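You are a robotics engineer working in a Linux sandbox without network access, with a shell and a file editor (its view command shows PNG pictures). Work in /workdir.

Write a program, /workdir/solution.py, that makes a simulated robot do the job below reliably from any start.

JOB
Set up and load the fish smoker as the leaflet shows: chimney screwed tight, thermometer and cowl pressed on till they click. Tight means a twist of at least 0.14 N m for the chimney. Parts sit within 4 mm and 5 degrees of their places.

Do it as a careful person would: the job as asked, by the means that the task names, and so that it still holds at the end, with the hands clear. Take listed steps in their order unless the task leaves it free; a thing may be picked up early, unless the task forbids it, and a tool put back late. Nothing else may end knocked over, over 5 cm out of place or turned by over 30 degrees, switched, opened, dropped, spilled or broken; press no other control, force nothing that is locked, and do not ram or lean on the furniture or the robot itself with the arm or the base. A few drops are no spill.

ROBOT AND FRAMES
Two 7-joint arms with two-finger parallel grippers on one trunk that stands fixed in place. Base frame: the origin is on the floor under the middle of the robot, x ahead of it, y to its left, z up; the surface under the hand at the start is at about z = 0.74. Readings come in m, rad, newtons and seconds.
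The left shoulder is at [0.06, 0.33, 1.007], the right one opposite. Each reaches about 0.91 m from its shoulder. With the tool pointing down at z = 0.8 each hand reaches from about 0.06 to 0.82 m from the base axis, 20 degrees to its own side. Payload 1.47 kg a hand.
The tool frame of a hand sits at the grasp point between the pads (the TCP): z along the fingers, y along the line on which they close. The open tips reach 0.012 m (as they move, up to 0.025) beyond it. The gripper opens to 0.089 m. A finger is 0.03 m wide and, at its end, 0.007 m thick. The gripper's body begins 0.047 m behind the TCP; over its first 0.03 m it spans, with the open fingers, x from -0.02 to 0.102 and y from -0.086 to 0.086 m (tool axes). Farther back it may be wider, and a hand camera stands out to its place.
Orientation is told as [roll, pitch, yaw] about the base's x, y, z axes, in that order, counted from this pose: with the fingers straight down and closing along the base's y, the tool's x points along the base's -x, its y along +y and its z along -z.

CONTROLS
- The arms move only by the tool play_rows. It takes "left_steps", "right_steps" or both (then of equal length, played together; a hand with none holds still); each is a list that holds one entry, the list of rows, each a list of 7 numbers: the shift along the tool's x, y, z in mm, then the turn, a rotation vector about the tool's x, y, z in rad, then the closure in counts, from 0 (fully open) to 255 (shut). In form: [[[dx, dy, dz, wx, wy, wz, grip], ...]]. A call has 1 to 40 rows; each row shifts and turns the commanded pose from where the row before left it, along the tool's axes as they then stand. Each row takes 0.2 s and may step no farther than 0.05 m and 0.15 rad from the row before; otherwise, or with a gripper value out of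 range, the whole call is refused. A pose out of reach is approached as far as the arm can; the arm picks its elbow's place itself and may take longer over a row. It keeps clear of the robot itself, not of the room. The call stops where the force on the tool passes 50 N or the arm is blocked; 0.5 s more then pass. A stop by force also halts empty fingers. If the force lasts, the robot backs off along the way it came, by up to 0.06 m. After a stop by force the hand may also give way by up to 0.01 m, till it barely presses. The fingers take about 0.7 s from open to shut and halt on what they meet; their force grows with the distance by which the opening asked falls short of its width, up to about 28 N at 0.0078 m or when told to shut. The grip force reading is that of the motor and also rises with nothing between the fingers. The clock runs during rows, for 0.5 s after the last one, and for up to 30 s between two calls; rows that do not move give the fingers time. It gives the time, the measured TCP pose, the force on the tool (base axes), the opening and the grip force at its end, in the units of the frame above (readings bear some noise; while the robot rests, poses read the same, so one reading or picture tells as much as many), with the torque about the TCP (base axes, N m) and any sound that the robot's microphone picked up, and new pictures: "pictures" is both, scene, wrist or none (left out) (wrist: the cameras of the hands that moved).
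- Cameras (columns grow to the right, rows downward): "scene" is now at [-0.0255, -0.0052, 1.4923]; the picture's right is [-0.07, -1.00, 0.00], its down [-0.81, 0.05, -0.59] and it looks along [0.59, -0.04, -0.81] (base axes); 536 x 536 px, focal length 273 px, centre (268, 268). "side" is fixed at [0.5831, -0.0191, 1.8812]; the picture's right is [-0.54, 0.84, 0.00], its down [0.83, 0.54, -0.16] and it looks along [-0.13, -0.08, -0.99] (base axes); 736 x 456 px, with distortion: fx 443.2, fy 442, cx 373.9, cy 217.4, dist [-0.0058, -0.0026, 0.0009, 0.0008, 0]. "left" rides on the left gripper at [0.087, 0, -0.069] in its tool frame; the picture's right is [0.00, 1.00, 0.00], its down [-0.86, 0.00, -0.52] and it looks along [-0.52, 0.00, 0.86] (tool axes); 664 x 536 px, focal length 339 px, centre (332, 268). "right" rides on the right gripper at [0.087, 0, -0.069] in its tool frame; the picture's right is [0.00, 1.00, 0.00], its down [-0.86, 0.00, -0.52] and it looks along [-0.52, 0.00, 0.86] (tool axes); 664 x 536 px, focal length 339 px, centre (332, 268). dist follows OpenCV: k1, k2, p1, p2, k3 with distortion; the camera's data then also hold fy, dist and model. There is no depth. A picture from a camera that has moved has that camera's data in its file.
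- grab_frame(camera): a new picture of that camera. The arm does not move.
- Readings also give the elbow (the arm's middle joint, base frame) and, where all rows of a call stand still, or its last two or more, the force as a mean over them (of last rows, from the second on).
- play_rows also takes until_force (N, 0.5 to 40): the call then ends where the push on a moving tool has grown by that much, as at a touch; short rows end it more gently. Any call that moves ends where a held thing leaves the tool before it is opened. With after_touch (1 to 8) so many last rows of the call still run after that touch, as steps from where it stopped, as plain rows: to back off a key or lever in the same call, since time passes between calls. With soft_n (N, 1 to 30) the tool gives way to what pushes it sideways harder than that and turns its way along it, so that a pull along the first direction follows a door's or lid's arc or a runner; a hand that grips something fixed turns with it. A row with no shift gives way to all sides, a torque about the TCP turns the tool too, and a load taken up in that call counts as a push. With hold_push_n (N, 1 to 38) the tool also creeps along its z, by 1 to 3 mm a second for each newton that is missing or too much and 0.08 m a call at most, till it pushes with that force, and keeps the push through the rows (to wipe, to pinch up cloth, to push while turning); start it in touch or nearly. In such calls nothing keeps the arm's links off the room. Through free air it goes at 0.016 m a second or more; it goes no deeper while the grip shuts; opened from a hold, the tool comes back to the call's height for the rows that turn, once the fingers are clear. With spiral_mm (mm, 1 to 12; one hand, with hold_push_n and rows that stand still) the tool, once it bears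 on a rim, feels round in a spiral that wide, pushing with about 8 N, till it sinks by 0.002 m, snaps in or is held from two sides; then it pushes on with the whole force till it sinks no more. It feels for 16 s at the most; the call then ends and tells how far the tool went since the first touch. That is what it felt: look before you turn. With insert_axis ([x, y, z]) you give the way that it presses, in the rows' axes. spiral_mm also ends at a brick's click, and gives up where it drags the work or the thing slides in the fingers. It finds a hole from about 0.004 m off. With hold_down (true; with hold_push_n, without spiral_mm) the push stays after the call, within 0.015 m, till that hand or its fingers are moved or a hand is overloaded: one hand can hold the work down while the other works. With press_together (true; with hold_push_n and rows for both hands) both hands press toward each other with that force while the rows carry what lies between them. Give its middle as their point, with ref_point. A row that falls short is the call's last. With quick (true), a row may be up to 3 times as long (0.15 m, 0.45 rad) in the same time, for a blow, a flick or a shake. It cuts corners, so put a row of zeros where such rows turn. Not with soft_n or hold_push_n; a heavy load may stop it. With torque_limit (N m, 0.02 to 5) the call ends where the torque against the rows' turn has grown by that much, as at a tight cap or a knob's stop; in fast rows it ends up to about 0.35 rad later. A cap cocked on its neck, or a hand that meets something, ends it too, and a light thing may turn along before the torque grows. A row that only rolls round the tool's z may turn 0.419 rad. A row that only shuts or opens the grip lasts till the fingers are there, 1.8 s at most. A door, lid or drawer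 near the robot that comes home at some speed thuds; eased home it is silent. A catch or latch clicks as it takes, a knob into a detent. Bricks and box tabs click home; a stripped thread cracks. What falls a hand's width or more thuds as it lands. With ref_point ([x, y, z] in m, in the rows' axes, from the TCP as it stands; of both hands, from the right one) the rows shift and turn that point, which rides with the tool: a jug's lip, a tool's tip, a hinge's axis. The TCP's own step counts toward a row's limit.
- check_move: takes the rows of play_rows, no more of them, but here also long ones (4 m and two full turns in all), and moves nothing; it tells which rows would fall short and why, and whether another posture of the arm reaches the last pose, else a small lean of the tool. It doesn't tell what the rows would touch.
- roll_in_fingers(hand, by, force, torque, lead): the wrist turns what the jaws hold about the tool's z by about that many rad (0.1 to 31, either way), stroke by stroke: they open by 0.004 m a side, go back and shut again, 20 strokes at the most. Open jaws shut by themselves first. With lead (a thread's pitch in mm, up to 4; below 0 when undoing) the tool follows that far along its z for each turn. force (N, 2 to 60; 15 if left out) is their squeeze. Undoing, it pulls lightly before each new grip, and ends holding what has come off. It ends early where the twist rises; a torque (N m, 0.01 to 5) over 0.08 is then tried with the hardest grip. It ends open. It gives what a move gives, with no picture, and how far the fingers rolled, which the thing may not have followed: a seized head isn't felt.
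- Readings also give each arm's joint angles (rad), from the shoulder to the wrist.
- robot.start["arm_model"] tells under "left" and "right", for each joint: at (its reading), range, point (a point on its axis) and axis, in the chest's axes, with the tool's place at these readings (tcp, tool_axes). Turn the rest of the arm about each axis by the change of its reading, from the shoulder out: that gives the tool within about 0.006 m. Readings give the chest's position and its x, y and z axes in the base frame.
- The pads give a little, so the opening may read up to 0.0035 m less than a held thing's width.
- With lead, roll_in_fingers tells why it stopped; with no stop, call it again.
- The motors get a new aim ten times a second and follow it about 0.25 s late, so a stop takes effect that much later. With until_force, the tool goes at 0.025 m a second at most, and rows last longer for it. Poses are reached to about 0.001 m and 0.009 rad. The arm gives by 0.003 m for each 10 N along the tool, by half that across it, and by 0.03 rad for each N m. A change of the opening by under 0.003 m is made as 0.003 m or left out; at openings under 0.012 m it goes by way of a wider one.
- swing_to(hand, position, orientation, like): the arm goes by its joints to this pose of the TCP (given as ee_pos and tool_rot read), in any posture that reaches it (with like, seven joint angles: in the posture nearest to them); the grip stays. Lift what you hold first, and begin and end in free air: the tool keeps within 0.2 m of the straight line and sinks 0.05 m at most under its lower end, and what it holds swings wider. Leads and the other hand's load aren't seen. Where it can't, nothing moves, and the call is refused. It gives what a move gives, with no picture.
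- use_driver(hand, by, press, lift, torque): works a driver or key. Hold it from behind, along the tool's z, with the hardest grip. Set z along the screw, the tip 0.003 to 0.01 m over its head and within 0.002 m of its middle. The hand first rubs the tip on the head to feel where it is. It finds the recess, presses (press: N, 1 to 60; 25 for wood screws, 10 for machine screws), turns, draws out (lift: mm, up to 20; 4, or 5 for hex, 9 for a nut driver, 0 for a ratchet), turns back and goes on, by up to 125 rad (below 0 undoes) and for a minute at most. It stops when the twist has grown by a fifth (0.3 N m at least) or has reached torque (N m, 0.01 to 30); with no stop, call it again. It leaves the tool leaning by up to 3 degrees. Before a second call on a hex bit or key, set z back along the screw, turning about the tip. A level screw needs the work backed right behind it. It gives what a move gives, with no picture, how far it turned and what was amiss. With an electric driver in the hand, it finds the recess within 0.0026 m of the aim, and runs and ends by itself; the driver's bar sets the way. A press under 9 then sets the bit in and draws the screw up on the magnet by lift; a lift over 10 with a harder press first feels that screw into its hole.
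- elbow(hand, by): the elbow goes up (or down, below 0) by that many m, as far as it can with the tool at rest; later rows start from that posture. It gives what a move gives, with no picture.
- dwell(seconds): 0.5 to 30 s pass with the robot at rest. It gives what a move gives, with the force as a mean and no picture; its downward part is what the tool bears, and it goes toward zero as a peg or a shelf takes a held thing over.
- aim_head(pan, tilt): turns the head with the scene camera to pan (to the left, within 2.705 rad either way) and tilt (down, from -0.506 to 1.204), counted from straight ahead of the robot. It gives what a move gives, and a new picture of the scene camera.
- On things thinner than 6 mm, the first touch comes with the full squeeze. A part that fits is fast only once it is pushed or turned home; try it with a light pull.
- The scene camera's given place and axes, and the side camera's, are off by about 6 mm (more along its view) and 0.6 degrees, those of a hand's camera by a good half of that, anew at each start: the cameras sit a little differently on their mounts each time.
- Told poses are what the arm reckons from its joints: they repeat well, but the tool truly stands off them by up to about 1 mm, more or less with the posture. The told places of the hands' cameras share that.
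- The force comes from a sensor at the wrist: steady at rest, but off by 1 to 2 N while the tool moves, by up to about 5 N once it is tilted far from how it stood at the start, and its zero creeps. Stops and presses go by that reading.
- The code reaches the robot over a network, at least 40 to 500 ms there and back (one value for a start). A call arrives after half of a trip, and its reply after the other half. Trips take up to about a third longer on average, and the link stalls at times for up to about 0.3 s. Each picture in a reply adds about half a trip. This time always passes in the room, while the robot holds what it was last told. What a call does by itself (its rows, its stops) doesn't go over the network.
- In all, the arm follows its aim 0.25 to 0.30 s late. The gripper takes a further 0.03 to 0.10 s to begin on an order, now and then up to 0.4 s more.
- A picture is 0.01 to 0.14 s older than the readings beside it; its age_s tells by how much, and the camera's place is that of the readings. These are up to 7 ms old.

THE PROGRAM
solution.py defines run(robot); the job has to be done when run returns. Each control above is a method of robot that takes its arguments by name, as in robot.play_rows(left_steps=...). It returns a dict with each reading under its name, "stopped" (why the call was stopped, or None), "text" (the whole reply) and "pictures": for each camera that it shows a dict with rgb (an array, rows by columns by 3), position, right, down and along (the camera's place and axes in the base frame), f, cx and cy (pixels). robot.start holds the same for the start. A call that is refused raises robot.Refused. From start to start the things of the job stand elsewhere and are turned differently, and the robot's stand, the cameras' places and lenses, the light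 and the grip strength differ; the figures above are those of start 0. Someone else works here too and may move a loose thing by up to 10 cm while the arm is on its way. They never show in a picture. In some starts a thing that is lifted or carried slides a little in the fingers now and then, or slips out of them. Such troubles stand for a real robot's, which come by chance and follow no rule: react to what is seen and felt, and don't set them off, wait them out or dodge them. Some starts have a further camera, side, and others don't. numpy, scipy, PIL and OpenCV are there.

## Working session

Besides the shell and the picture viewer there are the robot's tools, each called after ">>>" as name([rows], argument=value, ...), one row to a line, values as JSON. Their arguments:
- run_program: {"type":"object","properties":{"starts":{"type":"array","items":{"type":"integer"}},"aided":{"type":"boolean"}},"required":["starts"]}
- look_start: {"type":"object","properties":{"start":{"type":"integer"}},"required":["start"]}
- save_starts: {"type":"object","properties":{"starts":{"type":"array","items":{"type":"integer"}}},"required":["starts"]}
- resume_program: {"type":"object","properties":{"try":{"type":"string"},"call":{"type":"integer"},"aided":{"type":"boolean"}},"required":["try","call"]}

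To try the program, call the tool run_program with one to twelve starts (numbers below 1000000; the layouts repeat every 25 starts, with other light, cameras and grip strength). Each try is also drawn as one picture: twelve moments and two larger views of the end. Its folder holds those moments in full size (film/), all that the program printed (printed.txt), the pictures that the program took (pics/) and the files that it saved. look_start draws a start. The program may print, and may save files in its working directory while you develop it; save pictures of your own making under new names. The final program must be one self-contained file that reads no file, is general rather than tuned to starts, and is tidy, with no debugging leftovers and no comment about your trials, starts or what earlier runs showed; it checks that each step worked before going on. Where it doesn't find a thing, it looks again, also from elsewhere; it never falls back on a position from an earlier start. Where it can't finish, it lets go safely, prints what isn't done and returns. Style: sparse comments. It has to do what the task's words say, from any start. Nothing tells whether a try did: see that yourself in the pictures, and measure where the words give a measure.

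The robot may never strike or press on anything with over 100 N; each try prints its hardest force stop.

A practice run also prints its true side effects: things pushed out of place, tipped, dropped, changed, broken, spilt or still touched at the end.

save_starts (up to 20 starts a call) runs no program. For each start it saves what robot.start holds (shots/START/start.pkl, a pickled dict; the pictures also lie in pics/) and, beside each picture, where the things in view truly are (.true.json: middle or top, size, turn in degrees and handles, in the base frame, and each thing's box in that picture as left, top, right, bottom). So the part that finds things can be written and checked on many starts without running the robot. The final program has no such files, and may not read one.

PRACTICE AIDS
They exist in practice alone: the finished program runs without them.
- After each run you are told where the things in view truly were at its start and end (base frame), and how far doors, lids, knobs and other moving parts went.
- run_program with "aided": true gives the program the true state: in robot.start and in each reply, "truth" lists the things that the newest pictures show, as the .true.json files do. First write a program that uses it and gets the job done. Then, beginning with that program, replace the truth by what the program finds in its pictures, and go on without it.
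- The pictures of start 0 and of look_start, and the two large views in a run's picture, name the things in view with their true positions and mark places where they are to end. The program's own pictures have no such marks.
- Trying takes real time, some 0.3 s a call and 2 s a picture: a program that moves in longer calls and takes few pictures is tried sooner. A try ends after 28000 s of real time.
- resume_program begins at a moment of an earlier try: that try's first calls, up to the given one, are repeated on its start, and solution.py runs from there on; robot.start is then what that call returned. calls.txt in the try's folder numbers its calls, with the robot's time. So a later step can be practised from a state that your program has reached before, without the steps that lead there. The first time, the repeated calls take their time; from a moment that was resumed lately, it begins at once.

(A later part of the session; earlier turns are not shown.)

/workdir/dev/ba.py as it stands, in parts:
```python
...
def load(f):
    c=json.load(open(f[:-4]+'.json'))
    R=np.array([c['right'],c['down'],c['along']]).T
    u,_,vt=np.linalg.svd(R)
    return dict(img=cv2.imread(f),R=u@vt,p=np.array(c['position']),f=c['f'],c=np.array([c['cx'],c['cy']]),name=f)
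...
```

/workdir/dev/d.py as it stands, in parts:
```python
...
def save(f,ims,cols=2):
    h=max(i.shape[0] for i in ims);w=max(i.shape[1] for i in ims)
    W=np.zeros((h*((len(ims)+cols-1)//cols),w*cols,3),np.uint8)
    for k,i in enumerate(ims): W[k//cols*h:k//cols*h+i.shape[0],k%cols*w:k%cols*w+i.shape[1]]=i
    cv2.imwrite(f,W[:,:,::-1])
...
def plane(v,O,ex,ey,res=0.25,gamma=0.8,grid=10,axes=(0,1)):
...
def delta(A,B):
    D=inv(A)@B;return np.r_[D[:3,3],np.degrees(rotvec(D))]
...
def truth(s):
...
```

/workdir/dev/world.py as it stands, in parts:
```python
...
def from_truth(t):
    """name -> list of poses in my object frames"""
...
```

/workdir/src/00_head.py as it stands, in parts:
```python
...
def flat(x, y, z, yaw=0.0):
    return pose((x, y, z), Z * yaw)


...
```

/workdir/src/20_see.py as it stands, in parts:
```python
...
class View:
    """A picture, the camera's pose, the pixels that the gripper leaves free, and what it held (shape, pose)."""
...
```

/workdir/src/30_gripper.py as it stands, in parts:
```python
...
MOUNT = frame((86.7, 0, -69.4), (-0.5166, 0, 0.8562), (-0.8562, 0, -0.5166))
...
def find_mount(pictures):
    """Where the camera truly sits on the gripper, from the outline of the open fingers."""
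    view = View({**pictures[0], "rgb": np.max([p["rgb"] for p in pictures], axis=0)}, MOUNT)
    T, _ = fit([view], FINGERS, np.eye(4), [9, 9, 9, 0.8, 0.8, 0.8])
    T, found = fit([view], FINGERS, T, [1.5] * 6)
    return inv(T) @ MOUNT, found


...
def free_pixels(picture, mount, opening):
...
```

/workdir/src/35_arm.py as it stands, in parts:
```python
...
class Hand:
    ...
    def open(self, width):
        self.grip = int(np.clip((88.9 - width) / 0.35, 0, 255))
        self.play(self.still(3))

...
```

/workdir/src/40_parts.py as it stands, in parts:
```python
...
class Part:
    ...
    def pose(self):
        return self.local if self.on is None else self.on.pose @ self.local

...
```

>>> run_program(starts=[13,14,15,16,17,18,19,20,21,22,23,24], aided=true)

```text
start 13: the program crashed; ended at 8 s after 5 calls; force stops 0; side effects: none; picture: runs/017_start13/film.png
truly, at the start (base frame, m): fire box middle [0.623, -0.04, 0.767], turned -90.0 degrees; drip plate middle [0.466, 0.329, 0.766], turned 86.0 degrees; smoke chamber middle [0.7, -0.349, 0.811], turned -81.0 degrees; wood chip pan middle [0.483, 0.165, 0.755], turned -89.0 degrees; wood chip pan middle [0.565, 0.167, 0.755], turned -89.0 degrees; sprat rod middle [0.686, 0.352, 0.81], turned -89.0 degrees; salmon rod middle [0.69, 0.188, 0.814], turned -89.0 degrees; sprat rod middle [0.687, 0.311, 0.81], turned -89.0 degrees; sprat rod middle [0.688, 0.27, 0.81], turned -89.0 degrees; salmon rod middle [0.691, 0.147, 0.814], turned -89.0 degrees; sprat rod middle [0.689, 0.229, 0.81], turned -89.0 degrees; smoker lid middle [0.53, -0.378, 0.764], turned -81.0 degrees; thermometer middle [0.476, 0.087, 0.759], turned -94.0 degrees; chimney middle [0.482, -0.048,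 0.769], turned 6.0 degrees; chimney cowl middle [0.471, -0.124, 0.766], turned 7.0 degrees; fittings holder middle [0.462, -0.054, 0.763], turned -93.0 degrees
truly, at the end (base frame, m): fire box middle [0.623, -0.04, 0.767], turned -90.0 degrees; drip plate middle [0.466, 0.329, 0.766], turned 86.0 degrees; smoke chamber middle [0.7, -0.349, 0.811], turned -81.0 degrees; wood chip pan middle [0.483, 0.165, 0.755], turned -89.0 degrees; wood chip pan middle [0.565, 0.167, 0.755], turned -89.0 degrees; sprat rod middle [0.686, 0.352, 0.81], turned -89.0 degrees; salmon rod middle [0.69, 0.188, 0.814], turned -89.0 degrees; sprat rod middle [0.687, 0.311, 0.81], turned -89.0 degrees; sprat rod middle [0.688, 0.27, 0.81], turned -89.0 degrees; salmon rod middle [0.691, 0.147, 0.814], turned -89.0 degrees; sprat rod middle [0.689, 0.229, 0.81], turned -89.0 degrees; smoker lid middle [0.53, -0.378, 0.764], turned -81.0 degrees; thermometer middle [0.476, 0.087, 0.759], turned -94.0 degrees; chimney middle [0.482, -0.048, 0.769], turned 6.0 degrees; chimney cowl middle [0.471, -0.124, 0.766], turned 7.0 degrees; fittings holder middle [0.462, -0.054, 0.763], turned -93.0 degrees
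Traceback (most recent call last):
  File "solution.py", line 1048, in run
    h.move(T);P.append(h.picture())
    ~~~~~~^^^
  File "solution.py", line 1036, in _move
    p0=s.pose[:3,3];_mv(s,*goals,**k);open('moves.txt','a').write(f"{s.state['time']:.0f} {s.name} last {goals[-1][:3,3]-(goals[-2][:3,3] if len(goals)>1 else p0)} err {s.pose[:3,3]-goals[-1][:3,3]} rot {np.degrees(rotvec(s.pose@inv(goals[-1])))} q {s.read('joint angles')}\n")
                    ~~~^^^^^^^^^^^^^^
  File "solution.py", line 526, in move
    raise Trouble(f"the {self.name} hand was held up: {stopped or 'out of reach'}")
<run_path>.Trouble: the left hand was held up: out of reach

start 14: the program ran to its end; ended at 25 s after 16 calls; force stops 0; side effects: none; picture: runs/017_start14/film.png
truly, at the start (base frame, m): fire box middle [0.647, -0.143, 0.767], turned -91.0 degrees; drip plate middle [0.496, 0.199, 0.766], turned 104.0 degrees; smoke chamber middle [0.692, -0.461, 0.811], turned -97.0 degrees; wood chip pan middle [0.488, 0.06, 0.755], turned -91.0 degrees; wood chip pan middle [0.569, 0.059, 0.755], turned -91.0 degrees; sprat rod middle [0.696, 0.24, 0.81], turned -91.0 degrees; salmon rod middle [0.695, 0.076, 0.814], turned -91.0 degrees; sprat rod middle [0.696, 0.199, 0.81], turned -91.0 degrees; sprat rod middle [0.695, 0.158, 0.81], turned -91.0 degrees; salmon rod middle [0.694, 0.036, 0.814], turned -91.0 degrees; sprat rod middle [0.695, 0.117, 0.81], turned -91.0 degrees; smoker lid middle [0.522, -0.439, 0.764], turned -97.0 degrees; thermometer middle [0.544, -0.105, 0.762], turned 40.0 degrees; chimney middle [0.442, -0.139, 0.769], turned 122.0 degrees; chimney cowl middle [0.475, -0.254, 0.761], turned 91.0 degrees; fittings holder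 middle [0.46, -0.14, 0.763], turned -93.0 degrees
truly, at the end (base frame, m): fire box middle [0.647, -0.143, 0.767], turned -91.0 degrees; drip plate middle [0.496, 0.199, 0.766], turned 104.0 degrees; smoke chamber middle [0.692, -0.461, 0.811], turned -97.0 degrees; wood chip pan middle [0.488, 0.06, 0.755], turned -91.0 degrees; wood chip pan middle [0.569, 0.059, 0.755], turned -91.0 degrees; sprat rod middle [0.696, 0.24, 0.81], turned -91.0 degrees; salmon rod middle [0.695, 0.076, 0.814], turned -91.0 degrees; sprat rod middle [0.696, 0.199, 0.81], turned -91.0 degrees; sprat rod middle [0.695, 0.158, 0.81], turned -91.0 degrees; salmon rod middle [0.694, 0.036, 0.814], turned -91.0 degrees; sprat rod middle [0.695, 0.117, 0.81], turned -91.0 degrees; smoker lid middle [0.522, -0.439, 0.764], turned -97.0 degrees; thermometer middle [0.544, -0.105, 0.762], turned 40.0 degrees; chimney middle [0.442, -0.139, 0.769], turned 122.0 degrees; chimney cowl middle [0.475, -0.254, 0.761], turned 91.0 degrees

start 15: the program ran to its end; ended at 28 s after 16 calls; force stops 0; side effects: none; picture: runs/017_start15/film.png
truly, at the start (base frame, m): fire box middle [0.633, -0.136, 0.767], turned -86.0 degrees; drip plate middle [0.524, 0.295, 0.765], turned -74.0 degrees; smoke chamber middle [0.716, -0.433, 0.811], turned -91.0 degrees; wood chip pan middle [0.507, 0.066, 0.755], turned -89.0 degrees; wood chip pan middle [0.589, 0.067, 0.755], turned -89.0 degrees; sprat rod middle [0.712, 0.251, 0.81], turned -89.0 degrees; salmon rod middle [0.714, 0.087, 0.814], turned -89.0 degrees; sprat rod middle [0.712, 0.21, 0.81], turned -89.0 degrees; sprat rod middle [0.713, 0.169, 0.81], turned -89.0 degrees; salmon rod middle [0.714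, 0.046, 0.814], turned -89.0 degrees; sprat rod middle [0.713, 0.128, 0.81], turned -89.0 degrees; smoker lid middle [0.544, -0.43, 0.764], turned -91.0 degrees; thermometer middle [0.476, -0.072, 0.778], turned -90.0 degrees; chimney middle [0.476, -0.14, 0.778], turned -90.0 degrees; chimney cowl middle [0.451, -0.253, 0.761], turned -45.0 degrees; fittings holder middle [0.476, -0.14, 0.763], turned -90.0 degrees
truly, at the end (base frame, m): fire box middle [0.633, -0.136, 0.767], turned -86.0 degrees; drip plate middle [0.524, 0.295, 0.765], turned -74.0 degrees; smoke chamber middle [0.716, -0.433, 0.811], turned -91.0 degrees; wood chip pan middle [0.507, 0.066, 0.755], turned -89.0 degrees; wood chip pan middle [0.589, 0.067, 0.755], turned -89.0 degrees; sprat rod middle [0.712, 0.251, 0.81], turned -89.0 degrees; salmon rod middle [0.714, 0.087, 0.814], turned -89.0 degrees; sprat rod middle [0.712, 0.21, 0.81], turned -89.0 degrees; sprat rod middle [0.713, 0.169, 0.81], turned -89.0 degrees; salmon rod middle [0.714, 0.046, 0.814], turned -89.0 degrees; sprat rod middle [0.713, 0.128, 0.81], turned -89.0 degrees; smoker lid middle [0.544, -0.43, 0.764], turned -91.0 degrees; thermometer middle [0.476, -0.072, 0.778], turned -90.0 degrees; chimney middle [0.476, -0.14, 0.778], turned -90.0 degrees; chimney cowl middle [0.451, -0.253, 0.761], turned -45.0 degrees

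start 16: the program ran to its end; ended at 25 s after 16 calls; force stops 0; side effects: none; picture: runs/017_start16/film.png
truly, at the start (base frame, m): fire box middle [0.637, -0.193, 0.767], turned -89.0 degrees; drip plate middle [0.526, 0.162, 0.765], turned -90.0 degrees; smoke chamber middle [0.687, -0.479, 0.811], turned -84.0 degrees; wood chip pan middle [0.466, 0.023, 0.755], turned -93.0 degrees; wood chip pan middle [0.548, 0.018, 0.755], turned -93.0 degrees; sprat rod middle [0.684, 0.193, 0.81], turned -93.0 degrees; salmon rod middle [0.674, 0.029, 0.814], turned -93.0 degrees; sprat rod middle [0.681, 0.152, 0.81], turned -93.0 degrees; sprat rod middle [0.679, 0.111, 0.81], turned -93.0 degrees; salmon rod middle [0.671, -0.012, 0.814], turned -93.0 degrees; sprat rod middle [0.676, 0.07, 0.81], turned -93.0 degrees; smoker lid middle [0.516, -0.497, 0.764], turned -84.0 degrees; thermometer middle [0.433, -0.102, 0.762], turned 66.0 degrees; chimney middle [0.501, -0.146, 0.769], turned 165.0 degrees; chimney cowl middle [0.509, -0.297, 0.761], turned 82.0 degrees; fittings holder middle [0.476, -0.19, 0.763], turned -90.0 degrees
truly, at the end (base frame, m): fire box middle [0.637, -0.193, 0.767], turned -89.0 degrees; drip plate middle [0.526, 0.162, 0.765], turned -90.0 degrees; smoke chamber middle [0.687, -0.479, 0.811], turned -84.0 degrees; wood chip pan middle [0.466, 0.023, 0.755], turned -93.0 degrees; wood chip pan middle [0.548, 0.018, 0.755], turned -93.0 degrees; sprat rod middle [0.684, 0.193, 0.81], turned -93.0 degrees; salmon rod middle [0.674, 0.029, 0.814], turned -93.0 degrees; sprat rod middle [0.681, 0.152, 0.81], turned -93.0 degrees; sprat rod middle [0.679, 0.111, 0.81], turned -93.0 degrees; salmon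 rod middle [0.671, -0.012, 0.814], turned -93.0 degrees; sprat rod middle [0.676, 0.07, 0.81], turned -93.0 degrees; smoker lid middle [0.516, -0.497, 0.764], turned -84.0 degrees; thermometer middle [0.433, -0.102, 0.762], turned 66.0 degrees; chimney middle [0.501, -0.146, 0.769], turned 165.0 degrees; chimney cowl middle [0.509, -0.297, 0.761], turned 82.0 degrees

start 17: the program ran to its end; ended at 28 s after 16 calls; force stops 0; side effects: none; picture: runs/017_start17/film.png
truly, at the start (base frame, m): fire box middle [0.655, -0.154, 0.767], turned -91.0 degrees; drip plate middle [0.498, 0.218, 0.765], turned 133.0 degrees; smoke chamber middle [0.71, -0.456, 0.811], turned -91.0 degrees; wood chip pan middle [0.491, 0.068, 0.755], turned -89.0 degrees; wood chip pan middle [0.573, 0.07, 0.755], turned -89.0 degrees; sprat rod middle [0.693, 0.256, 0.81], turned -89.0 degrees; salmon rod middle [0.697, 0.092, 0.814], turned -89.0 degrees; sprat rod middle [0.694, 0.215, 0.81], turned -89.0 degrees; sprat rod middle [0.695, 0.174, 0.81], turned -89.0 degrees; salmon rod middle [0.698, 0.051, 0.814], turned -89.0 degrees; sprat rod middle [0.696, 0.133, 0.81], turned -89.0 degrees; smoker lid middle [0.538, -0.452, 0.764], turned -91.0 degrees; thermometer middle [0.413, -0.09, 0.762], turned 100.0 degrees; chimney middle [0.502, -0.134, 0.778], turned -92.0 degrees; chimney cowl middle [0.474, -0.21, 0.766], turned 75.0 degrees; fittings holder middle [0.502, -0.134, 0.763], turned -92.0 degrees
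truly, at the end (base frame, m): fire box middle [0.655, -0.154, 0.767], turned -91.0 degrees; drip plate middle [0.498, 0.218, 0.765], turned 133.0 degrees; smoke chamber middle [0.71, -0.456, 0.811], turned -91.0 degrees; wood chip pan middle [0.491, 0.068, 0.755], turned -89.0 degrees; wood chip pan middle [0.573, 0.07, 0.755], turned -89.0 degrees; sprat rod middle [0.693, 0.256, 0.81], turned -89.0 degrees; salmon rod middle [0.697, 0.092, 0.814], turned -89.0 degrees; sprat rod middle [0.694, 0.215, 0.81], turned -89.0 degrees; sprat rod middle [0.695, 0.174, 0.81], turned -89.0 degrees; salmon rod middle [0.698, 0.051, 0.814], turned -89.0 degrees; sprat rod middle [0.696, 0.133, 0.81], turned -89.0 degrees; smoker lid middle [0.538, -0.452, 0.764], turned -91.0 degrees; thermometer middle [0.413, -0.09, 0.762], turned 100.0 degrees; chimney middle [0.502, -0.134, 0.778], turned -92.0 degrees; chimney cowl middle [0.474, -0.21, 0.766], turned 75.0 degrees

start 18: the program ran to its end; ended at 27 s after 16 calls; force stops 0; side effects: none; picture: runs/017_start18/film.png
truly, at the start (base frame, m): fire box middle [0.689, -0.184, 0.767], turned -93.0 degrees; drip plate middle [0.526, 0.152, 0.765], turned 2.0 degrees; smoke chamber middle [0.731, -0.515, 0.811], turned -91.0 degrees; wood chip pan middle [0.517, 0.032, 0.755], turned -88.0 degrees; wood chip pan middle [0.599, 0.034, 0.755], turned -88.0 degrees; sprat rod middle [0.719, 0.219, 0.81], turned -88.0 degrees; salmon rod middle [0.723, 0.056, 0.814], turned -88.0 degrees; sprat rod middle [0.72, 0.178, 0.81], turned -88.0 degrees; sprat rod middle [0.721, 0.137, 0.81], turned -88.0 degrees; salmon rod middle [0.724, 0.015, 0.814], turned -88.0 degrees; sprat rod middle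 [0.722, 0.097, 0.81], turned -88.0 degrees; smoker lid middle [0.559, -0.512, 0.764], turned -91.0 degrees; thermometer middle [0.504, -0.045, 0.769], turned 173.0 degrees; chimney middle [0.464, -0.164, 0.757], turned -40.0 degrees; chimney cowl middle [0.531, -0.302, 0.762], turned -22.0 degrees; fittings holder middle [0.532, -0.189, 0.763], turned -91.0 degrees
truly, at the end (base frame, m): fire box middle [0.689, -0.184, 0.767], turned -93.0 degrees; drip plate middle [0.526, 0.152, 0.765], turned 2.0 degrees; smoke chamber middle [0.731, -0.515, 0.811], turned -91.0 degrees; wood chip pan middle [0.517, 0.032, 0.755], turned -88.0 degrees; wood chip pan middle [0.599, 0.034, 0.755], turned -88.0 degrees; sprat rod middle [0.719, 0.219, 0.81], turned -88.0 degrees; salmon rod middle [0.723, 0.056, 0.814], turned -88.0 degrees; sprat rod middle [0.72, 0.178, 0.81], turned -88.0 degrees; sprat rod middle [0.721, 0.137, 0.81], turned -88.0 degrees; salmon rod middle [0.724, 0.015, 0.814], turned -88.0 degrees; sprat rod middle [0.722, 0.097, 0.81], turned -88.0 degrees; smoker lid middle [0.559, -0.512, 0.764], turned -91.0 degrees; thermometer middle [0.504, -0.045, 0.769], turned 173.0 degrees; chimney middle [0.464, -0.164, 0.757], turned -40.0 degrees; chimney cowl middle [0.531, -0.302, 0.762], turned -22.0 degrees

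start 19: the program ran to its end; ended at 32 s after 16 calls; force stops 0; side effects: none; picture: runs/017_start19/film.png
truly, at the start (base frame, m): fire box middle [0.662, -0.138, 0.767], turned 24.0 degrees; drip plate middle [0.534, 0.241, 0.765], turned 96.0 degrees; smoke chamber middle [0.711, -0.464, 0.811], turned -91.0 degrees; wood chip pan middle [0.48, 0.074, 0.755], turned -89.0 degrees; wood chip pan middle [0.562, 0.075, 0.755], turned -89.0 degrees; sprat rod middle [0.685, 0.259, 0.81], turned -89.0 degrees; salmon rod middle [0.687, 0.095, 0.814], turned -89.0 degrees; sprat rod middle [0.685, 0.218, 0.81], turned -89.0 degrees; sprat rod middle [0.686, 0.177, 0.81], turned -89.0 degrees; salmon rod middle [0.687, 0.054, 0.814], turned -89.0 degrees; sprat rod middle [0.686, 0.136, 0.81], turned -89.0 degrees; smoker lid middle [0.539, -0.461, 0.764], turned -91.0 degrees; thermometer middle [0.466, -0.1, 0.778], turned -91.0 degrees; chimney middle [0.438, -0.162, 0.769], turned 1.0 degrees; chimney cowl middle [0.447, -0.247, 0.766], turned -122.0 degrees; fittings holder middle [0.465, -0.168, 0.763], turned -91.0 degrees
truly, at the end (base frame, m): fire box middle [0.662, -0.138, 0.767], turned 24.0 degrees; drip plate middle [0.534, 0.241, 0.765], turned 96.0 degrees; smoke chamber middle [0.711, -0.464, 0.811], turned -91.0 degrees; wood chip pan middle [0.48, 0.074, 0.755], turned -89.0 degrees; wood chip pan middle [0.562, 0.075, 0.755], turned -89.0 degrees; sprat rod middle [0.685, 0.259, 0.81], turned -89.0 degrees; salmon rod middle [0.687, 0.095, 0.814], turned -89.0 degrees; sprat rod middle [0.685, 0.218, 0.81], turned -89.0 degrees; sprat rod middle [0.686, 0.177, 0.81], turned -89.0 degrees; salmon rod middle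 [0.687, 0.054, 0.814], turned -89.0 degrees; sprat rod middle [0.686, 0.136, 0.81], turned -89.0 degrees; smoker lid middle [0.539, -0.461, 0.764], turned -91.0 degrees; thermometer middle [0.466, -0.1, 0.778], turned -91.0 degrees; chimney middle [0.438, -0.162, 0.769], turned 1.0 degrees; chimney cowl middle [0.447, -0.247, 0.766], turned -122.0 degrees

start 20: the program ran to its end; ended at 26 s after 16 calls; force stops 0; side effects: none; picture: runs/017_start20/film.png
truly, at the start (base frame, m): fire box middle [0.622, -0.096, 0.767], turned 84.0 degrees; drip plate middle [0.513, 0.295, 0.765], turned -65.0 degrees; smoke chamber middle [0.683, -0.426, 0.811], turned -92.0 degrees; wood chip pan middle [0.48, 0.118, 0.755], turned -90.0 degrees; wood chip pan middle [0.562, 0.118, 0.755], turned -90.0 degrees; sprat rod middle [0.687, 0.3, 0.81], turned -90.0 degrees; salmon rod middle [0.687, 0.136, 0.814], turned -90.0 degrees; sprat rod middle [0.687, 0.259, 0.81], turned -90.0 degrees; sprat rod middle [0.687, 0.218, 0.81], turned -90.0 degrees; salmon rod middle [0.687, 0.095, 0.814], turned -90.0 degrees; sprat rod middle [0.687, 0.177, 0.81], turned -90.0 degrees; smoker lid middle [0.511, -0.419, 0.764], turned -92.0 degrees; thermometer middle [0.481, -0.029, 0.778], turned -91.0 degrees; chimney middle [0.443, -0.101, 0.763], turned -82.0 degrees; chimney cowl middle [0.48, -0.165, 0.766], turned -91.0 degrees; fittings holder middle [0.48, -0.097, 0.763], turned -91.0 degrees
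truly, at the end (base frame, m): fire box middle [0.622, -0.096, 0.767], turned 84.0 degrees; drip plate middle [0.513, 0.295, 0.765], turned -65.0 degrees; smoke chamber middle [0.683, -0.426, 0.811], turned -92.0 degrees; wood chip pan middle [0.48, 0.118, 0.755], turned -90.0 degrees; wood chip pan middle [0.562, 0.118, 0.755], turned -90.0 degrees; sprat rod middle [0.687, 0.3, 0.81], turned -90.0 degrees; salmon rod middle [0.687, 0.136, 0.814], turned -90.0 degrees; sprat rod middle [0.687, 0.259, 0.81], turned -90.0 degrees; sprat rod middle [0.687, 0.218, 0.81], turned -90.0 degrees; salmon rod middle [0.687, 0.095, 0.814], turned -90.0 degrees; sprat rod middle [0.687, 0.177, 0.81], turned -90.0 degrees; smoker lid middle [0.511, -0.419, 0.764], turned -92.0 degrees; thermometer middle [0.481, -0.029, 0.778], turned -91.0 degrees; chimney middle [0.443, -0.101, 0.763], turned -82.0 degrees; chimney cowl middle [0.48, -0.165, 0.766], turned -91.0 degrees

start 21: the program ran to its end; ended at 24 s after 16 calls; force stops 0; side effects: none; picture: runs/017_start21/film.png
truly, at the start (base frame, m): fire box middle [0.564, -0.157, 0.767], turned 179.0 degrees; drip plate middle [0.43, 0.28, 0.766], turned 37.0 degrees; smoke chamber middle [0.604, -0.435, 0.811], turned -90.0 degrees; wood chip pan middle [0.395, 0.068, 0.755], turned -93.0 degrees; wood chip pan middle [0.47, 0.058, 0.755], turned -172.0 degrees; sprat rod middle [0.611, 0.241, 0.81], turned -93.0 degrees; salmon rod middle [0.603, 0.077, 0.814], turned -93.0 degrees; sprat rod middle [0.609, 0.2, 0.81], turned -93.0 degrees; sprat rod middle [0.607, 0.159, 0.81], turned -93.0 degrees; salmon rod middle [0.601, 0.036, 0.814], turned -93.0 degrees; sprat rod middle [0.605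, 0.118, 0.81], turned -93.0 degrees; smoker lid middle [0.432, -0.435, 0.764], turned -90.0 degrees; thermometer middle [0.44, -0.014, 0.752], turned -47.0 degrees; chimney middle [0.379, -0.123, 0.769], turned 86.0 degrees; chimney cowl middle [0.356, -0.19, 0.766], turned -95.0 degrees; fittings holder middle [0.362, -0.123, 0.763], turned -95.0 degrees
truly, at the end (base frame, m): fire box middle [0.564, -0.157, 0.767], turned 179.0 degrees; drip plate middle [0.43, 0.28, 0.766], turned 37.0 degrees; smoke chamber middle [0.604, -0.435, 0.811], turned -90.0 degrees; wood chip pan middle [0.395, 0.068, 0.755], turned -93.0 degrees; wood chip pan middle [0.47, 0.058, 0.755], turned -172.0 degrees; sprat rod middle [0.611, 0.241, 0.81], turned -93.0 degrees; salmon rod middle [0.603, 0.077, 0.814], turned -93.0 degrees; sprat rod middle [0.609, 0.2, 0.81], turned -93.0 degrees; sprat rod middle [0.607, 0.159, 0.81], turned -93.0 degrees; salmon rod middle [0.601, 0.036, 0.814], turned -93.0 degrees; sprat rod middle [0.605, 0.118, 0.81], turned -93.0 degrees; smoker lid middle [0.432, -0.435, 0.764], turned -90.0 degrees; thermometer middle [0.44, -0.014, 0.752], turned -47.0 degrees; chimney middle [0.379, -0.123, 0.769], turned 86.0 degrees; chimney cowl middle [0.356, -0.19, 0.766], turned -95.0 degrees; smoker tray middle [0.517, -0.435, 0.746], turned -90.0 degrees

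start 22: the program ran to its end; ended at 28 s after 16 calls; force stops 0; side effects: none; picture: runs/017_start22/film.png
truly, at the start (base frame, m): fire box middle [0.609, -0.042, 0.767], turned -83.0 degrees; drip plate middle [0.477, 0.301, 0.763], turned -13.0 degrees; smoke chamber middle [0.666, -0.333, 0.811], turned -93.0 degrees; wood chip pan middle [0.431, 0.186, 0.755], turned -94.0 degrees; wood chip pan middle [0.512, 0.18, 0.755], turned -94.0 degrees; sprat rod middle [0.65, 0.353, 0.81], turned -94.0 degrees; salmon rod middle [0.638, 0.19, 0.814], turned -94.0 degrees; sprat rod middle [0.647, 0.313, 0.81], turned -94.0 degrees; sprat rod middle [0.644, 0.272, 0.81], turned -94.0 degrees; salmon rod middle [0.636, 0.149, 0.814], turned -94.0 degrees; sprat rod middle [0.641, 0.231, 0.81], turned -94.0 degrees; smoker lid middle [0.495, -0.325, 0.764], turned -93.0 degrees; thermometer middle [0.491, 0.008, 0.762], turned -154.0 degrees; chimney middle [0.379, -0.03, 0.763], turned -74.0 degrees; chimney cowl middle [0.414, -0.109, 0.766], turned -81.0 degrees; fittings holder middle [0.418, -0.037, 0.763], turned -103.0 degrees
truly, at the end (base frame, m): fire box middle [0.609, -0.042, 0.767], turned -83.0 degrees; drip plate middle [0.477, 0.301, 0.763], turned -13.0 degrees; smoke chamber middle [0.666, -0.333, 0.811], turned -93.0 degrees; wood chip pan middle [0.431, 0.186, 0.755], turned -94.0 degrees; wood chip pan middle [0.512, 0.18, 0.755], turned -94.0 degrees; sprat rod middle [0.65, 0.353, 0.81], turned -94.0 degrees; salmon rod middle [0.638, 0.19, 0.814], turned -94.0 degrees; sprat rod middle [0.647, 0.313, 0.81], turned -94.0 degrees; sprat rod middle [0.644, 0.272, 0.81], turned -94.0 degrees; salmon rod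 middle [0.636, 0.149, 0.814], turned -94.0 degrees; sprat rod middle [0.641, 0.231, 0.81], turned -94.0 degrees; smoker lid middle [0.495, -0.325, 0.764], turned -93.0 degrees; thermometer middle [0.491, 0.008, 0.762], turned -154.0 degrees; chimney middle [0.379, -0.03, 0.763], turned -74.0 degrees; chimney cowl middle [0.414, -0.109, 0.766], turned -81.0 degrees

start 23: the program ran to its end; ended at 29 s after 16 calls; force stops 0; side effects: none; picture: runs/017_start23/film.png
truly, at the start (base frame, m): fire box middle [0.5, -0.091, 0.767], turned -95.0 degrees; drip plate middle [0.349, 0.225, 0.765], turned 21.0 degrees; smoke chamber middle [0.536, -0.416, 0.811], turned -95.0 degrees; wood chip pan middle [0.336, 0.116, 0.755], turned -86.0 degrees; wood chip pan middle [0.418, 0.121, 0.755], turned -86.0 degrees; sprat rod middle [0.53, 0.312, 0.81], turned -86.0 degrees; salmon rod middle [0.541, 0.148, 0.814], turned -86.0 degrees; sprat rod middle [0.533, 0.271, 0.81], turned -86.0 degrees; sprat rod middle [0.536, 0.23, 0.81], turned -86.0 degrees; salmon rod middle [0.544, 0.107, 0.814], turned -86.0 degrees; sprat rod middle [0.538, 0.189, 0.81], turned -86.0 degrees; smoker lid middle [0.365, -0.401, 0.764], turned -95.0 degrees; thermometer middle [0.395, 0.04, 0.762], turned -45.0 degrees; chimney middle [0.286, 0.006, 0.764], turned 78.0 degrees; chimney cowl middle [0.303, -0.162, 0.766], turned -100.0 degrees; rod stand middle [0.452, 0.204, 0.792], turned -86.0 degrees
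truly, at the end (base frame, m): fire box middle [0.5, -0.091, 0.767], turned -95.0 degrees; drip plate middle [0.349, 0.225, 0.765], turned 21.0 degrees; smoke chamber middle [0.536, -0.416, 0.811], turned -95.0 degrees; wood chip pan middle [0.336, 0.116, 0.755], turned -86.0 degrees; wood chip pan middle [0.418, 0.121, 0.755], turned -86.0 degrees; sprat rod middle [0.53, 0.312, 0.81], turned -86.0 degrees; salmon rod middle [0.541, 0.148, 0.814], turned -86.0 degrees; sprat rod middle [0.533, 0.271, 0.81], turned -86.0 degrees; sprat rod middle [0.536, 0.23, 0.81], turned -86.0 degrees; salmon rod middle [0.544, 0.107, 0.814], turned -86.0 degrees; sprat rod middle [0.538, 0.189, 0.81], turned -86.0 degrees; smoker lid middle [0.365, -0.401, 0.764], turned -95.0 degrees; thermometer middle [0.395, 0.04, 0.762], turned -45.0 degrees; chimney middle [0.286, 0.006, 0.764], turned 78.0 degrees; chimney cowl middle [0.303, -0.162, 0.766], turned -100.0 degrees; smoker tray middle [0.45, -0.408, 0.746], turned -95.0 degrees

start 24: the program ran to its end; ended at 27 s after 16 calls; force stops 0; side effects: none; picture: runs/017_start24/film.png
truly, at the start (base frame, m): fire box middle [0.585, -0.027, 0.767], turned -91.0 degrees; drip plate middle [0.469, 0.349, 0.766], turned -146.0 degrees; smoke chamber middle [0.641, -0.338, 0.811], turned -89.0 degrees; wood chip pan middle [0.449, 0.152, 0.755], turned 7.0 degrees; wood chip pan middle [0.523, 0.177, 0.755], turned -90.0 degrees; sprat rod middle [0.647, 0.36, 0.81], turned -90.0 degrees; salmon rod middle [0.648, 0.196, 0.814], turned -90.0 degrees; sprat rod middle [0.647, 0.319, 0.81], turned -90.0 degrees; sprat rod middle [0.647, 0.278, 0.81], turned -90.0 degrees; salmon rod middle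 [0.648, 0.155, 0.814], turned -90.0 degrees; sprat rod middle [0.648, 0.237, 0.81], turned -90.0 degrees; smoker lid middle [0.469, -0.342, 0.764], turned -89.0 degrees; thermometer middle [0.472, 0.104, 0.752], turned 129.0 degrees; chimney middle [0.418, -0.046, 0.778], turned -99.0 degrees; chimney cowl middle [0.432, -0.115, 0.766], turned -81.0 degrees; fittings holder middle [0.418, -0.046, 0.763], turned -99.0 degrees
truly, at the end (base frame, m): fire box middle [0.585, -0.027, 0.767], turned -91.0 degrees; drip plate middle [0.469, 0.349, 0.766], turned -146.0 degrees; smoke chamber middle [0.641, -0.338, 0.811], turned -89.0 degrees; wood chip pan middle [0.449, 0.152, 0.755], turned 7.0 degrees; wood chip pan middle [0.523, 0.177, 0.755], turned -90.0 degrees; sprat rod middle [0.647, 0.36, 0.81], turned -90.0 degrees; salmon rod middle [0.648, 0.196, 0.814], turned -90.0 degrees; sprat rod middle [0.647, 0.319, 0.81], turned -90.0 degrees; sprat rod middle [0.647, 0.278, 0.81], turned -90.0 degrees; salmon rod middle [0.648, 0.155, 0.814], turned -90.0 degrees; sprat rod middle [0.648, 0.237, 0.81], turned -90.0 degrees; smoker lid middle [0.469, -0.342, 0.764], turned -89.0 degrees; thermometer middle [0.472, 0.104, 0.752], turned 129.0 degrees; chimney middle [0.418, -0.046, 0.778], turned -99.0 degrees; chimney cowl middle [0.432, -0.115, 0.766], turned -81.0 degrees; smoker tray middle [0.554, -0.34, 0.746], turned -89.0 degrees
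```

```bash
cd /workdir && cat runs/016_start5/calls.txt | cut -c1-400; python - <<'E'
import pickle,numpy as np
np.set_printoptions(precision=2,suppress=True,linewidth=200)
for s in (4,5,13):
    st=pickle.load(open(f'/workdir/shots/{s}/start.pkl','rb'))
    print(s,st['left_joint angles'],st['left_ee_pos'],st['left_tool_rot'],st['chest position'],st['right_ee_pos'],st['right_elbow'])
print([k for k in st])
E
cat runs/016_start4/moves.txt
```

```text
1 3.2 s swing_to
2 3.3 s grab_frame
3 5.7 s play_rows
4 5.8 s grab_frame
5 7.6 s play_rows
4 [1.744, -0.742, -1.405, 1.881, -0.737, 1.45, -2.637] [0.54, 0.351, 0.9985] [0.0, -0.002, 0.0] [0.0003, 0.0, 1.0071] [0.4351, -0.1572, 1.002] [0.092, -0.407, 1.293]
5 [-0.559, -0.278, -0.304, 2.121, -0.086, 1.288, 2.316] [0.3085, 0.6442, 1.034] [0.0, 0.0, 0.0] [-0.0001, -0.0001, 1.0071] [0.4518, -0.1018, 1.0501] [0.083, -0.3171, 1.304]
13 [1.449, -0.67, -0.843, 2.157, -0.487, 1.48, -2.367] [0.4084, 0.2186, 1.0488] [0.002, -0.002, 0.002] [-0.0, -0.0001, 1.0069] [0.3835, -0.0791, 1.0716] [0.05, -0.346, 1.3039]
['stopped', 'text', 'time', 'left_ee_pos', 'left_tool_rot', 'left_force', 'left_wrist_torque', 'left_opening', 'left_grasp_force', 'left_joint angles', 'left_elbow', 'right_ee_pos', 'right_tool_rot', 'right_force', 'right_wrist_torque', 'right_opening', 'right_grasp_force', 'right_joint angles', 'right_elbow', 'chest position', 'chest axes', 'head pan, tilt', 'pictures', 'arm_model']
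7 left last [   0.4 -260.3    0. ] err [ 0.8 -1.   0.7] rot [ 0.   0.1 -0. ] q [ 0.2 -0.1  0.5  1.8 -0.3  1.1  0.8]
10 left last [ -70.8    1.  -100.7] err [ 0.3 -0.1 -0.1] rot [-0.1 -0.2  0.3] q [ 0.2 -0.3  0.5  2.2 -0.2  0.9  0.9]
14 left last [-130.3  420.1   30.1] err [ 1.1  0.6 -0.2] rot [-0.1 -0.1 -0.2] q [ 0.1 -0.8 -0.4  2.3 -0.2  1.6 -0.1]
16 right last [ 14.9 127.2  77.9] err [-0.5  0.9  0. ] rot [0.  0.1 0. ] q [ 1.5 -0.2 -0.7  1.9 -0.3  1.2 -2.3]
22 right last [  0.  280.2   0.1] err [ 1.5  0.1 -0.6] rot [-0.  -0.  -0.2] q [-0.2 -0.5  0.5  2.1  0.1  1.   0.3]
25 right last [-71.5  -0.1 -99.4] err [-0.2 -0.6  0.2] rot [-0.2  0.   0. ] q [-0.1 -0.7  0.5  2.5  0.2  0.9  0.3]
28 right last [-129.8 -269.4   29.8] err [-0.6  0.1 -0.1] rot [0.2 0.2 0.2] q [-0.3 -0.7 -0.1  2.3 -0.1  1.5 -0.4]
```

View /workdir/runs/016_start5/film.png

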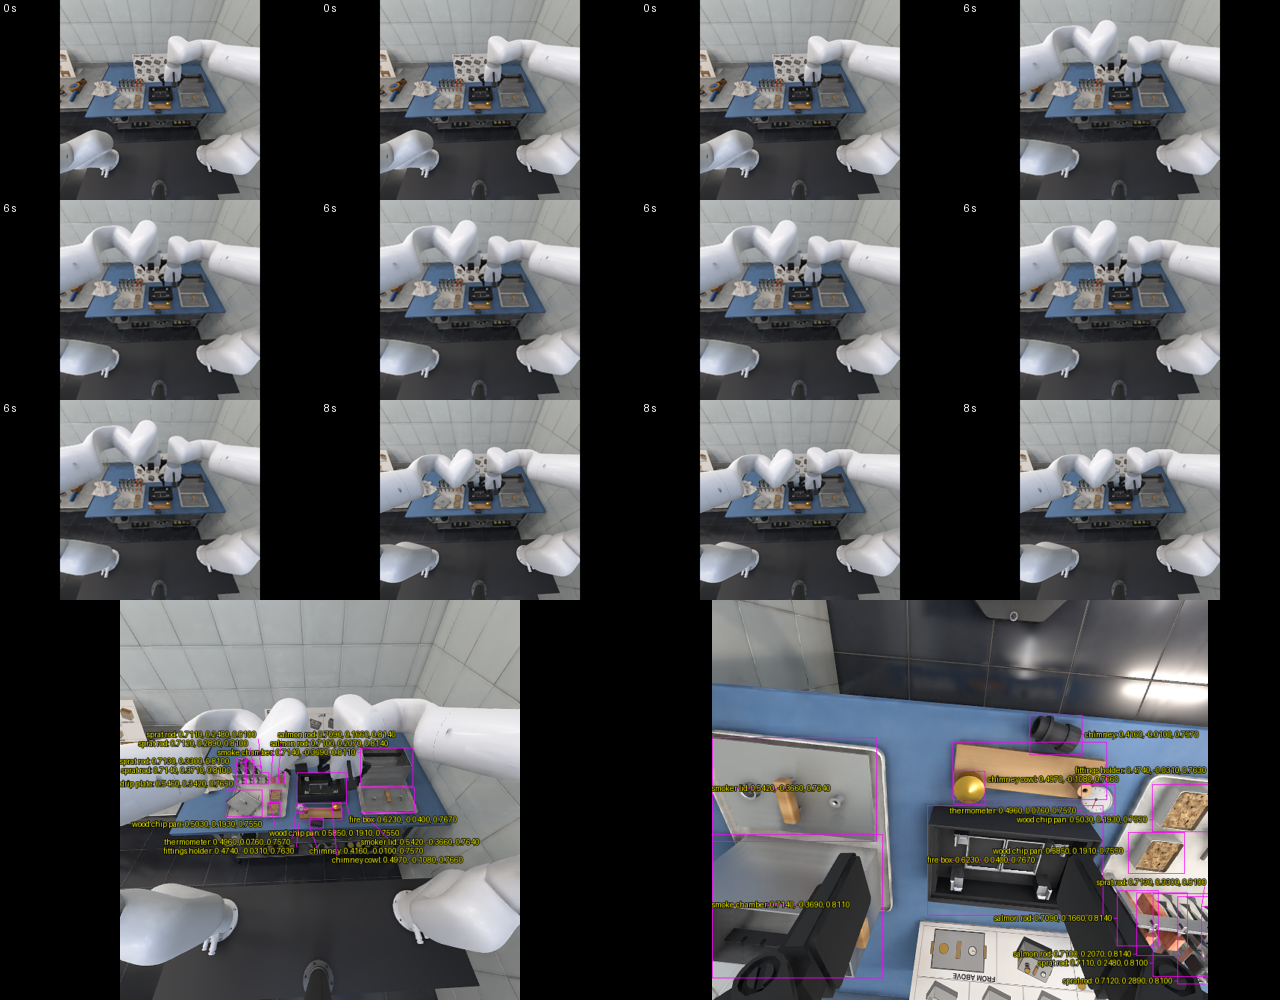

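```bash
cd /workdir/dev && cat >> world.py <<'E'
def over(s):
    f=sorted(glob.glob(f'/workdir/runs/01[5-9]_start{s}/over.pkl'))
    if not f: return None
    c=f'/tmp/over{s}.pkl';o=pickle.load(open(f[-1],'rb'))
    if not os.path.exists(c): pickle.dump({h:find_mount([p for p,_ in o[h]]) for h in('left','right')},open(c,'wb'))
    M=pickle.load(open(c,'rb'));o['mounts']=M
    o['views']=[View(p,T@M[h][0],free_pixels(p,M[h][0],88.9)) for h in('left','right') for p,T in o[h][1:]]
    return o
E
cat > t1.py <<'E'
from world import *
ims=[]
for s in range(25):
    o=over(s)
    if not o or s==1: continue
    print(s,*[(delta(MOUNT,m).round(1),round(sc,2)) for m,sc in o['mounts'].values()])
    p,T=o['leaflet'];v=View(p,T@o['mounts']['right'][0]);b=from_truth(truth(s))['fire box'][0]
    O=pose((b[0,3]+135,b[1,3],740),Y*np.arctan(0.45))@pose(turn=Z*-np.pi/2)
    ims.append(plane(v,O,(-200,200),(-10,190),1.0,grid=0,axes=(0,2)))
save('/tmp/a.png',ims,4)
E
python t1.py
```

```text
0 (array([-0.1, -1.8,  1.1,  0.5,  0.2, -0. ]), 0.83) (array([-1.2, -2.4,  4.6,  0.5, -0.3, -0.1]), 0.84)
2 (array([-1. , -3.3,  6.4, -0.5, -0.2,  0.3]), 0.79) (array([-0.6, -2.4, -1.5,  0.3, -0.2,  0. ]), 0.85)
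3 (array([ 0.6, -0.2,  7. , -0.7, -0.3, -0.3]), 0.81) (array([ 0.9, -0.7, -3.2,  0.3, -0. ,  0.2]), 0.82)
4 (array([-2.7, -1.1,  6. ,  0.5, -0.1, -0.1]), 0.8) (array([ 1.7, -3.6, 10.1, -0.5, -0.1,  0. ]), 0.72)
6 (array([-0.3,  1.8,  1.1, -0.3, -0.3,  0.1]), 0.79) (array([-1.9, -0.3,  1.4,  0.2, -0.3,  0.1]), 0.82)
7 (array([ 0.7, -0.4,  1.4,  0.3,  0.4, -0.2]), 0.84) (array([-1.2, -2. ,  3.2, -0.1, -0.1,  0.2]), 0.82)
8 (array([ 0.9, -1.6, -6.6,  0.5,  0.3, -0.2]), 0.82) (array([-0.1,  3. ,  0.4, -0.2, -0.3, -0.1]), 0.79)
9 (array([ 1.3,  0.8, -2.1,  0.4,  0. , -0.4]), 0.84) (array([ 1.7, -1.9,  0.5,  0.4,  0. ,  0.1]), 0.79)
10 (array([ 0.2, -1.2, -7.4, -0.1,  0.2, -0.4]), 0.82) (array([ 0.9,  0.9,  2.9, -0.1, -0.3, -0.5]), 0.87)
11 (array([-1.7, -0.2, 12.8, -0.8,  0. , -0. ]), 0.8) (array([ 1.2, -0.2,  2.4,  0.3,  0.2, -0. ]), 0.85)
12 (array([ 0.3,  1. , -3.4,  0.3, -0.1, -0.2]), 0.84) (array([ 1.2,  0.3, -5.4, -0. , -0.2,  0. ]), 0.82)
14 (array([-3.8, -1.2, -2.4, -0.2, -0.3, -0. ]), 0.8) (array([ 2.2,  1.7, -1.9, -0.2,  0.2, -0.3]), 0.83)
15 (array([ 0.2, -1.2, -2.7,  0.4, -0.3,  0.3]), 0.85) (array([ 0.1,  0.7,  2.5, -0.2, -0.6, -0.2]), 0.81)
16 (array([ 2.4,  1.2,  5.5, -0.1,  0.5, -0.1]), 0.81) (array([-3.3, -1.2, -4.5,  0. , -0.5,  0.2]), 0.79)
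17 (array([ 1.4, -1.1,  7.1,  0.3,  0.2,  0.1]), 0.86) (array([ 0.8, -0.3,  4.9, -0.2, -0.3,  0.5]), 0.76)
18 (array([-1.1,  1.9,  1.2, -0. , -0.3,  0.2]), 0.83) (array([-2.6,  2.4,  4.9,  0.1, -0.7,  0.1]), 0.8)
19 (array([-1.3,  0.6, -3.2, -0. , -0.5,  0.3]), 0.82) (array([-0.9,  1.4, -0.9, -0.1,  0.3,  0.2]), 0.79)
20 (array([-2.2,  2.5, -1.4, -0.2, -0.1, -0. ]), 0.85) (array([-0.3, -1.3,  6.9, -0.8,  0.1, -0.1]), 0.77)
21 (array([-1.6,  0.2, -2.4,  0.2, -0.3,  0.3]), 0.81) (array([-1.9,  2.8, -0.4, -0.1, -0.4,  0.4]), 0.82)
22 (array([-0.7, -1.3,  0.9,  0.4, -0.1,  0.3]), 0.85) (array([-0.4,  2.8,  5.1, -0.9, -0.2, -0.2]), 0.8)
23 (array([ 1.8,  0.3, -5.2, -0.2,  0.3,  0.2]), 0.84) (array([-0.7,  1. , -1. , -0. , -0.3,  0.2]), 0.82)
24 (array([-0.6,  0.7, -3.1, -0.2, -0.3,  0.4]), 0.84) (array([-1. , -0.4, -0.8,  0.2, -0. , -0. ]), 0.83)
```

View /tmp/a.png

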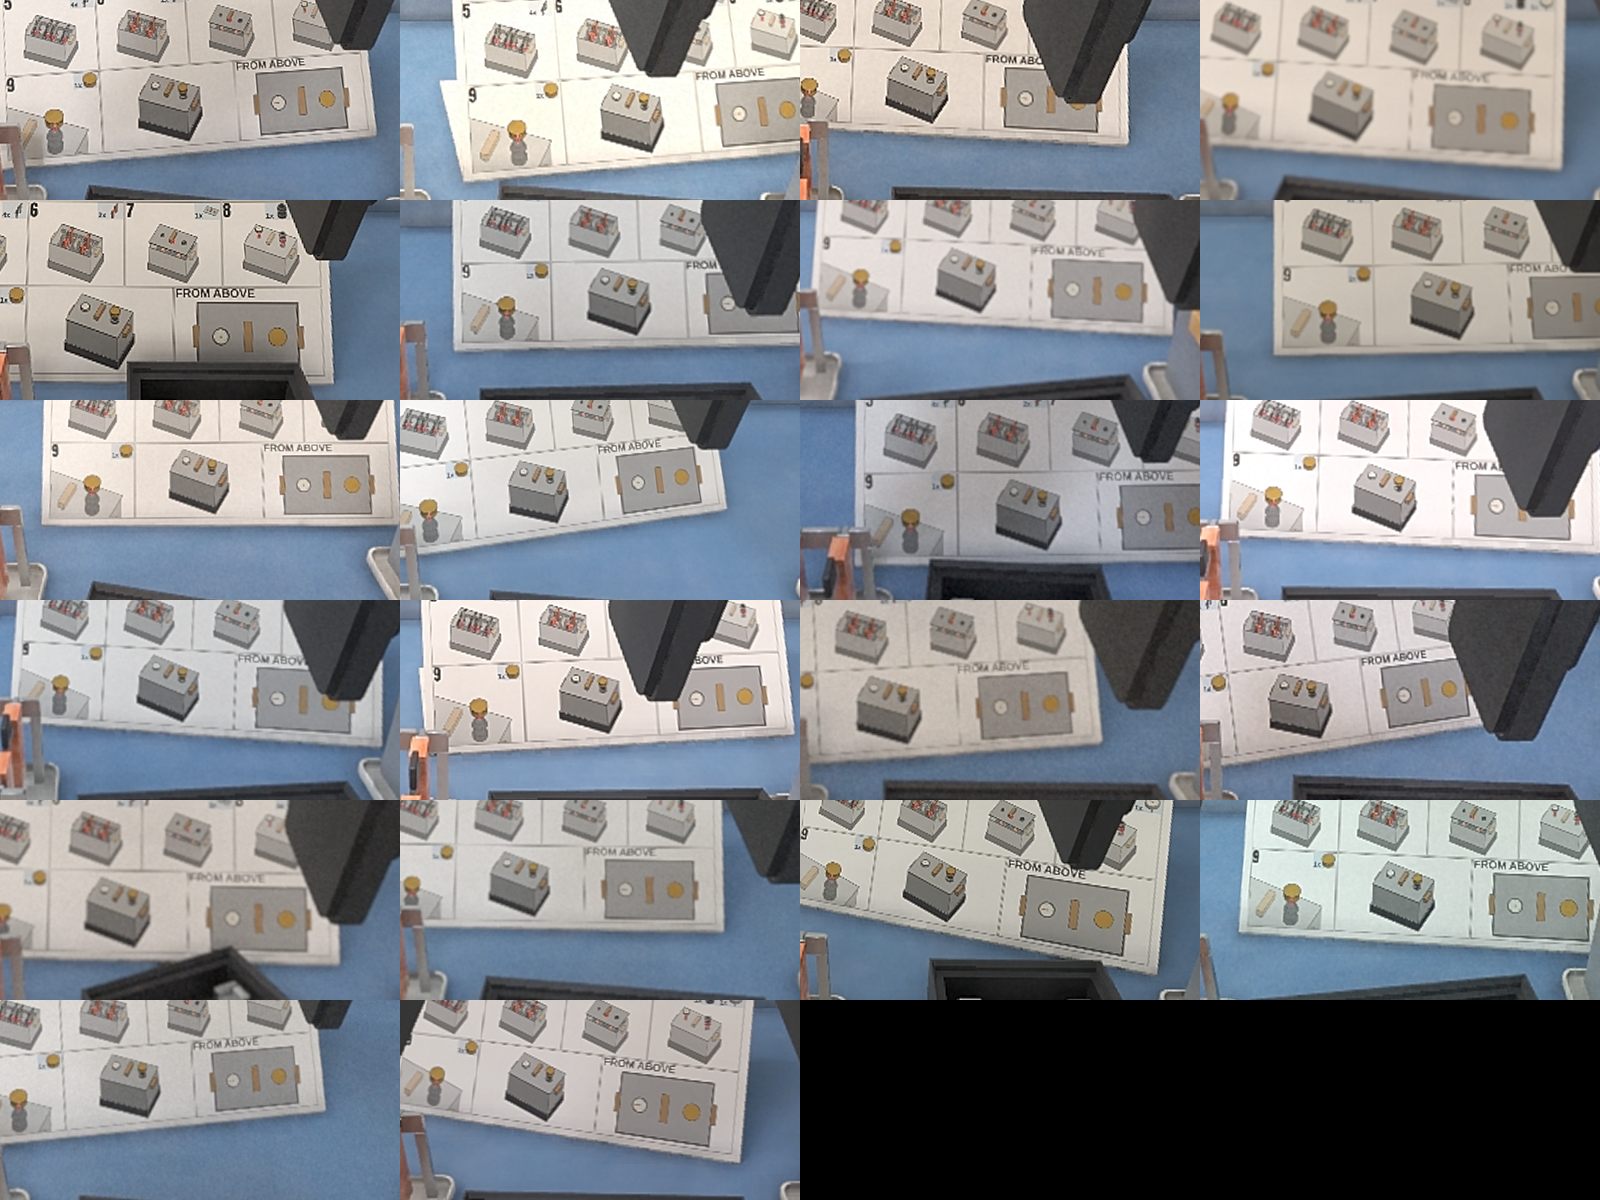

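```bash
cd /workdir/dev && cat > t1.py <<'E'
from world import *
ims=[]
for s in range(25):
    o=over(s)
    if not o: continue
    b=from_truth(truth(s))['fire box'][0]
    O=flat(b[0,3]-175,b[1,3],760,-np.pi/2)
    im=plane(o['views'][5 if s%2 else 2],O,(-200,200),(-110,110),1.0,grid=0,gamma=1);cv2.putText(im,str(s),(3,15),0,.5,(255,0,0));ims.append(im)
save('/tmp/a.png',ims,4)
E
python t1.py
```

```text
(no output)
```

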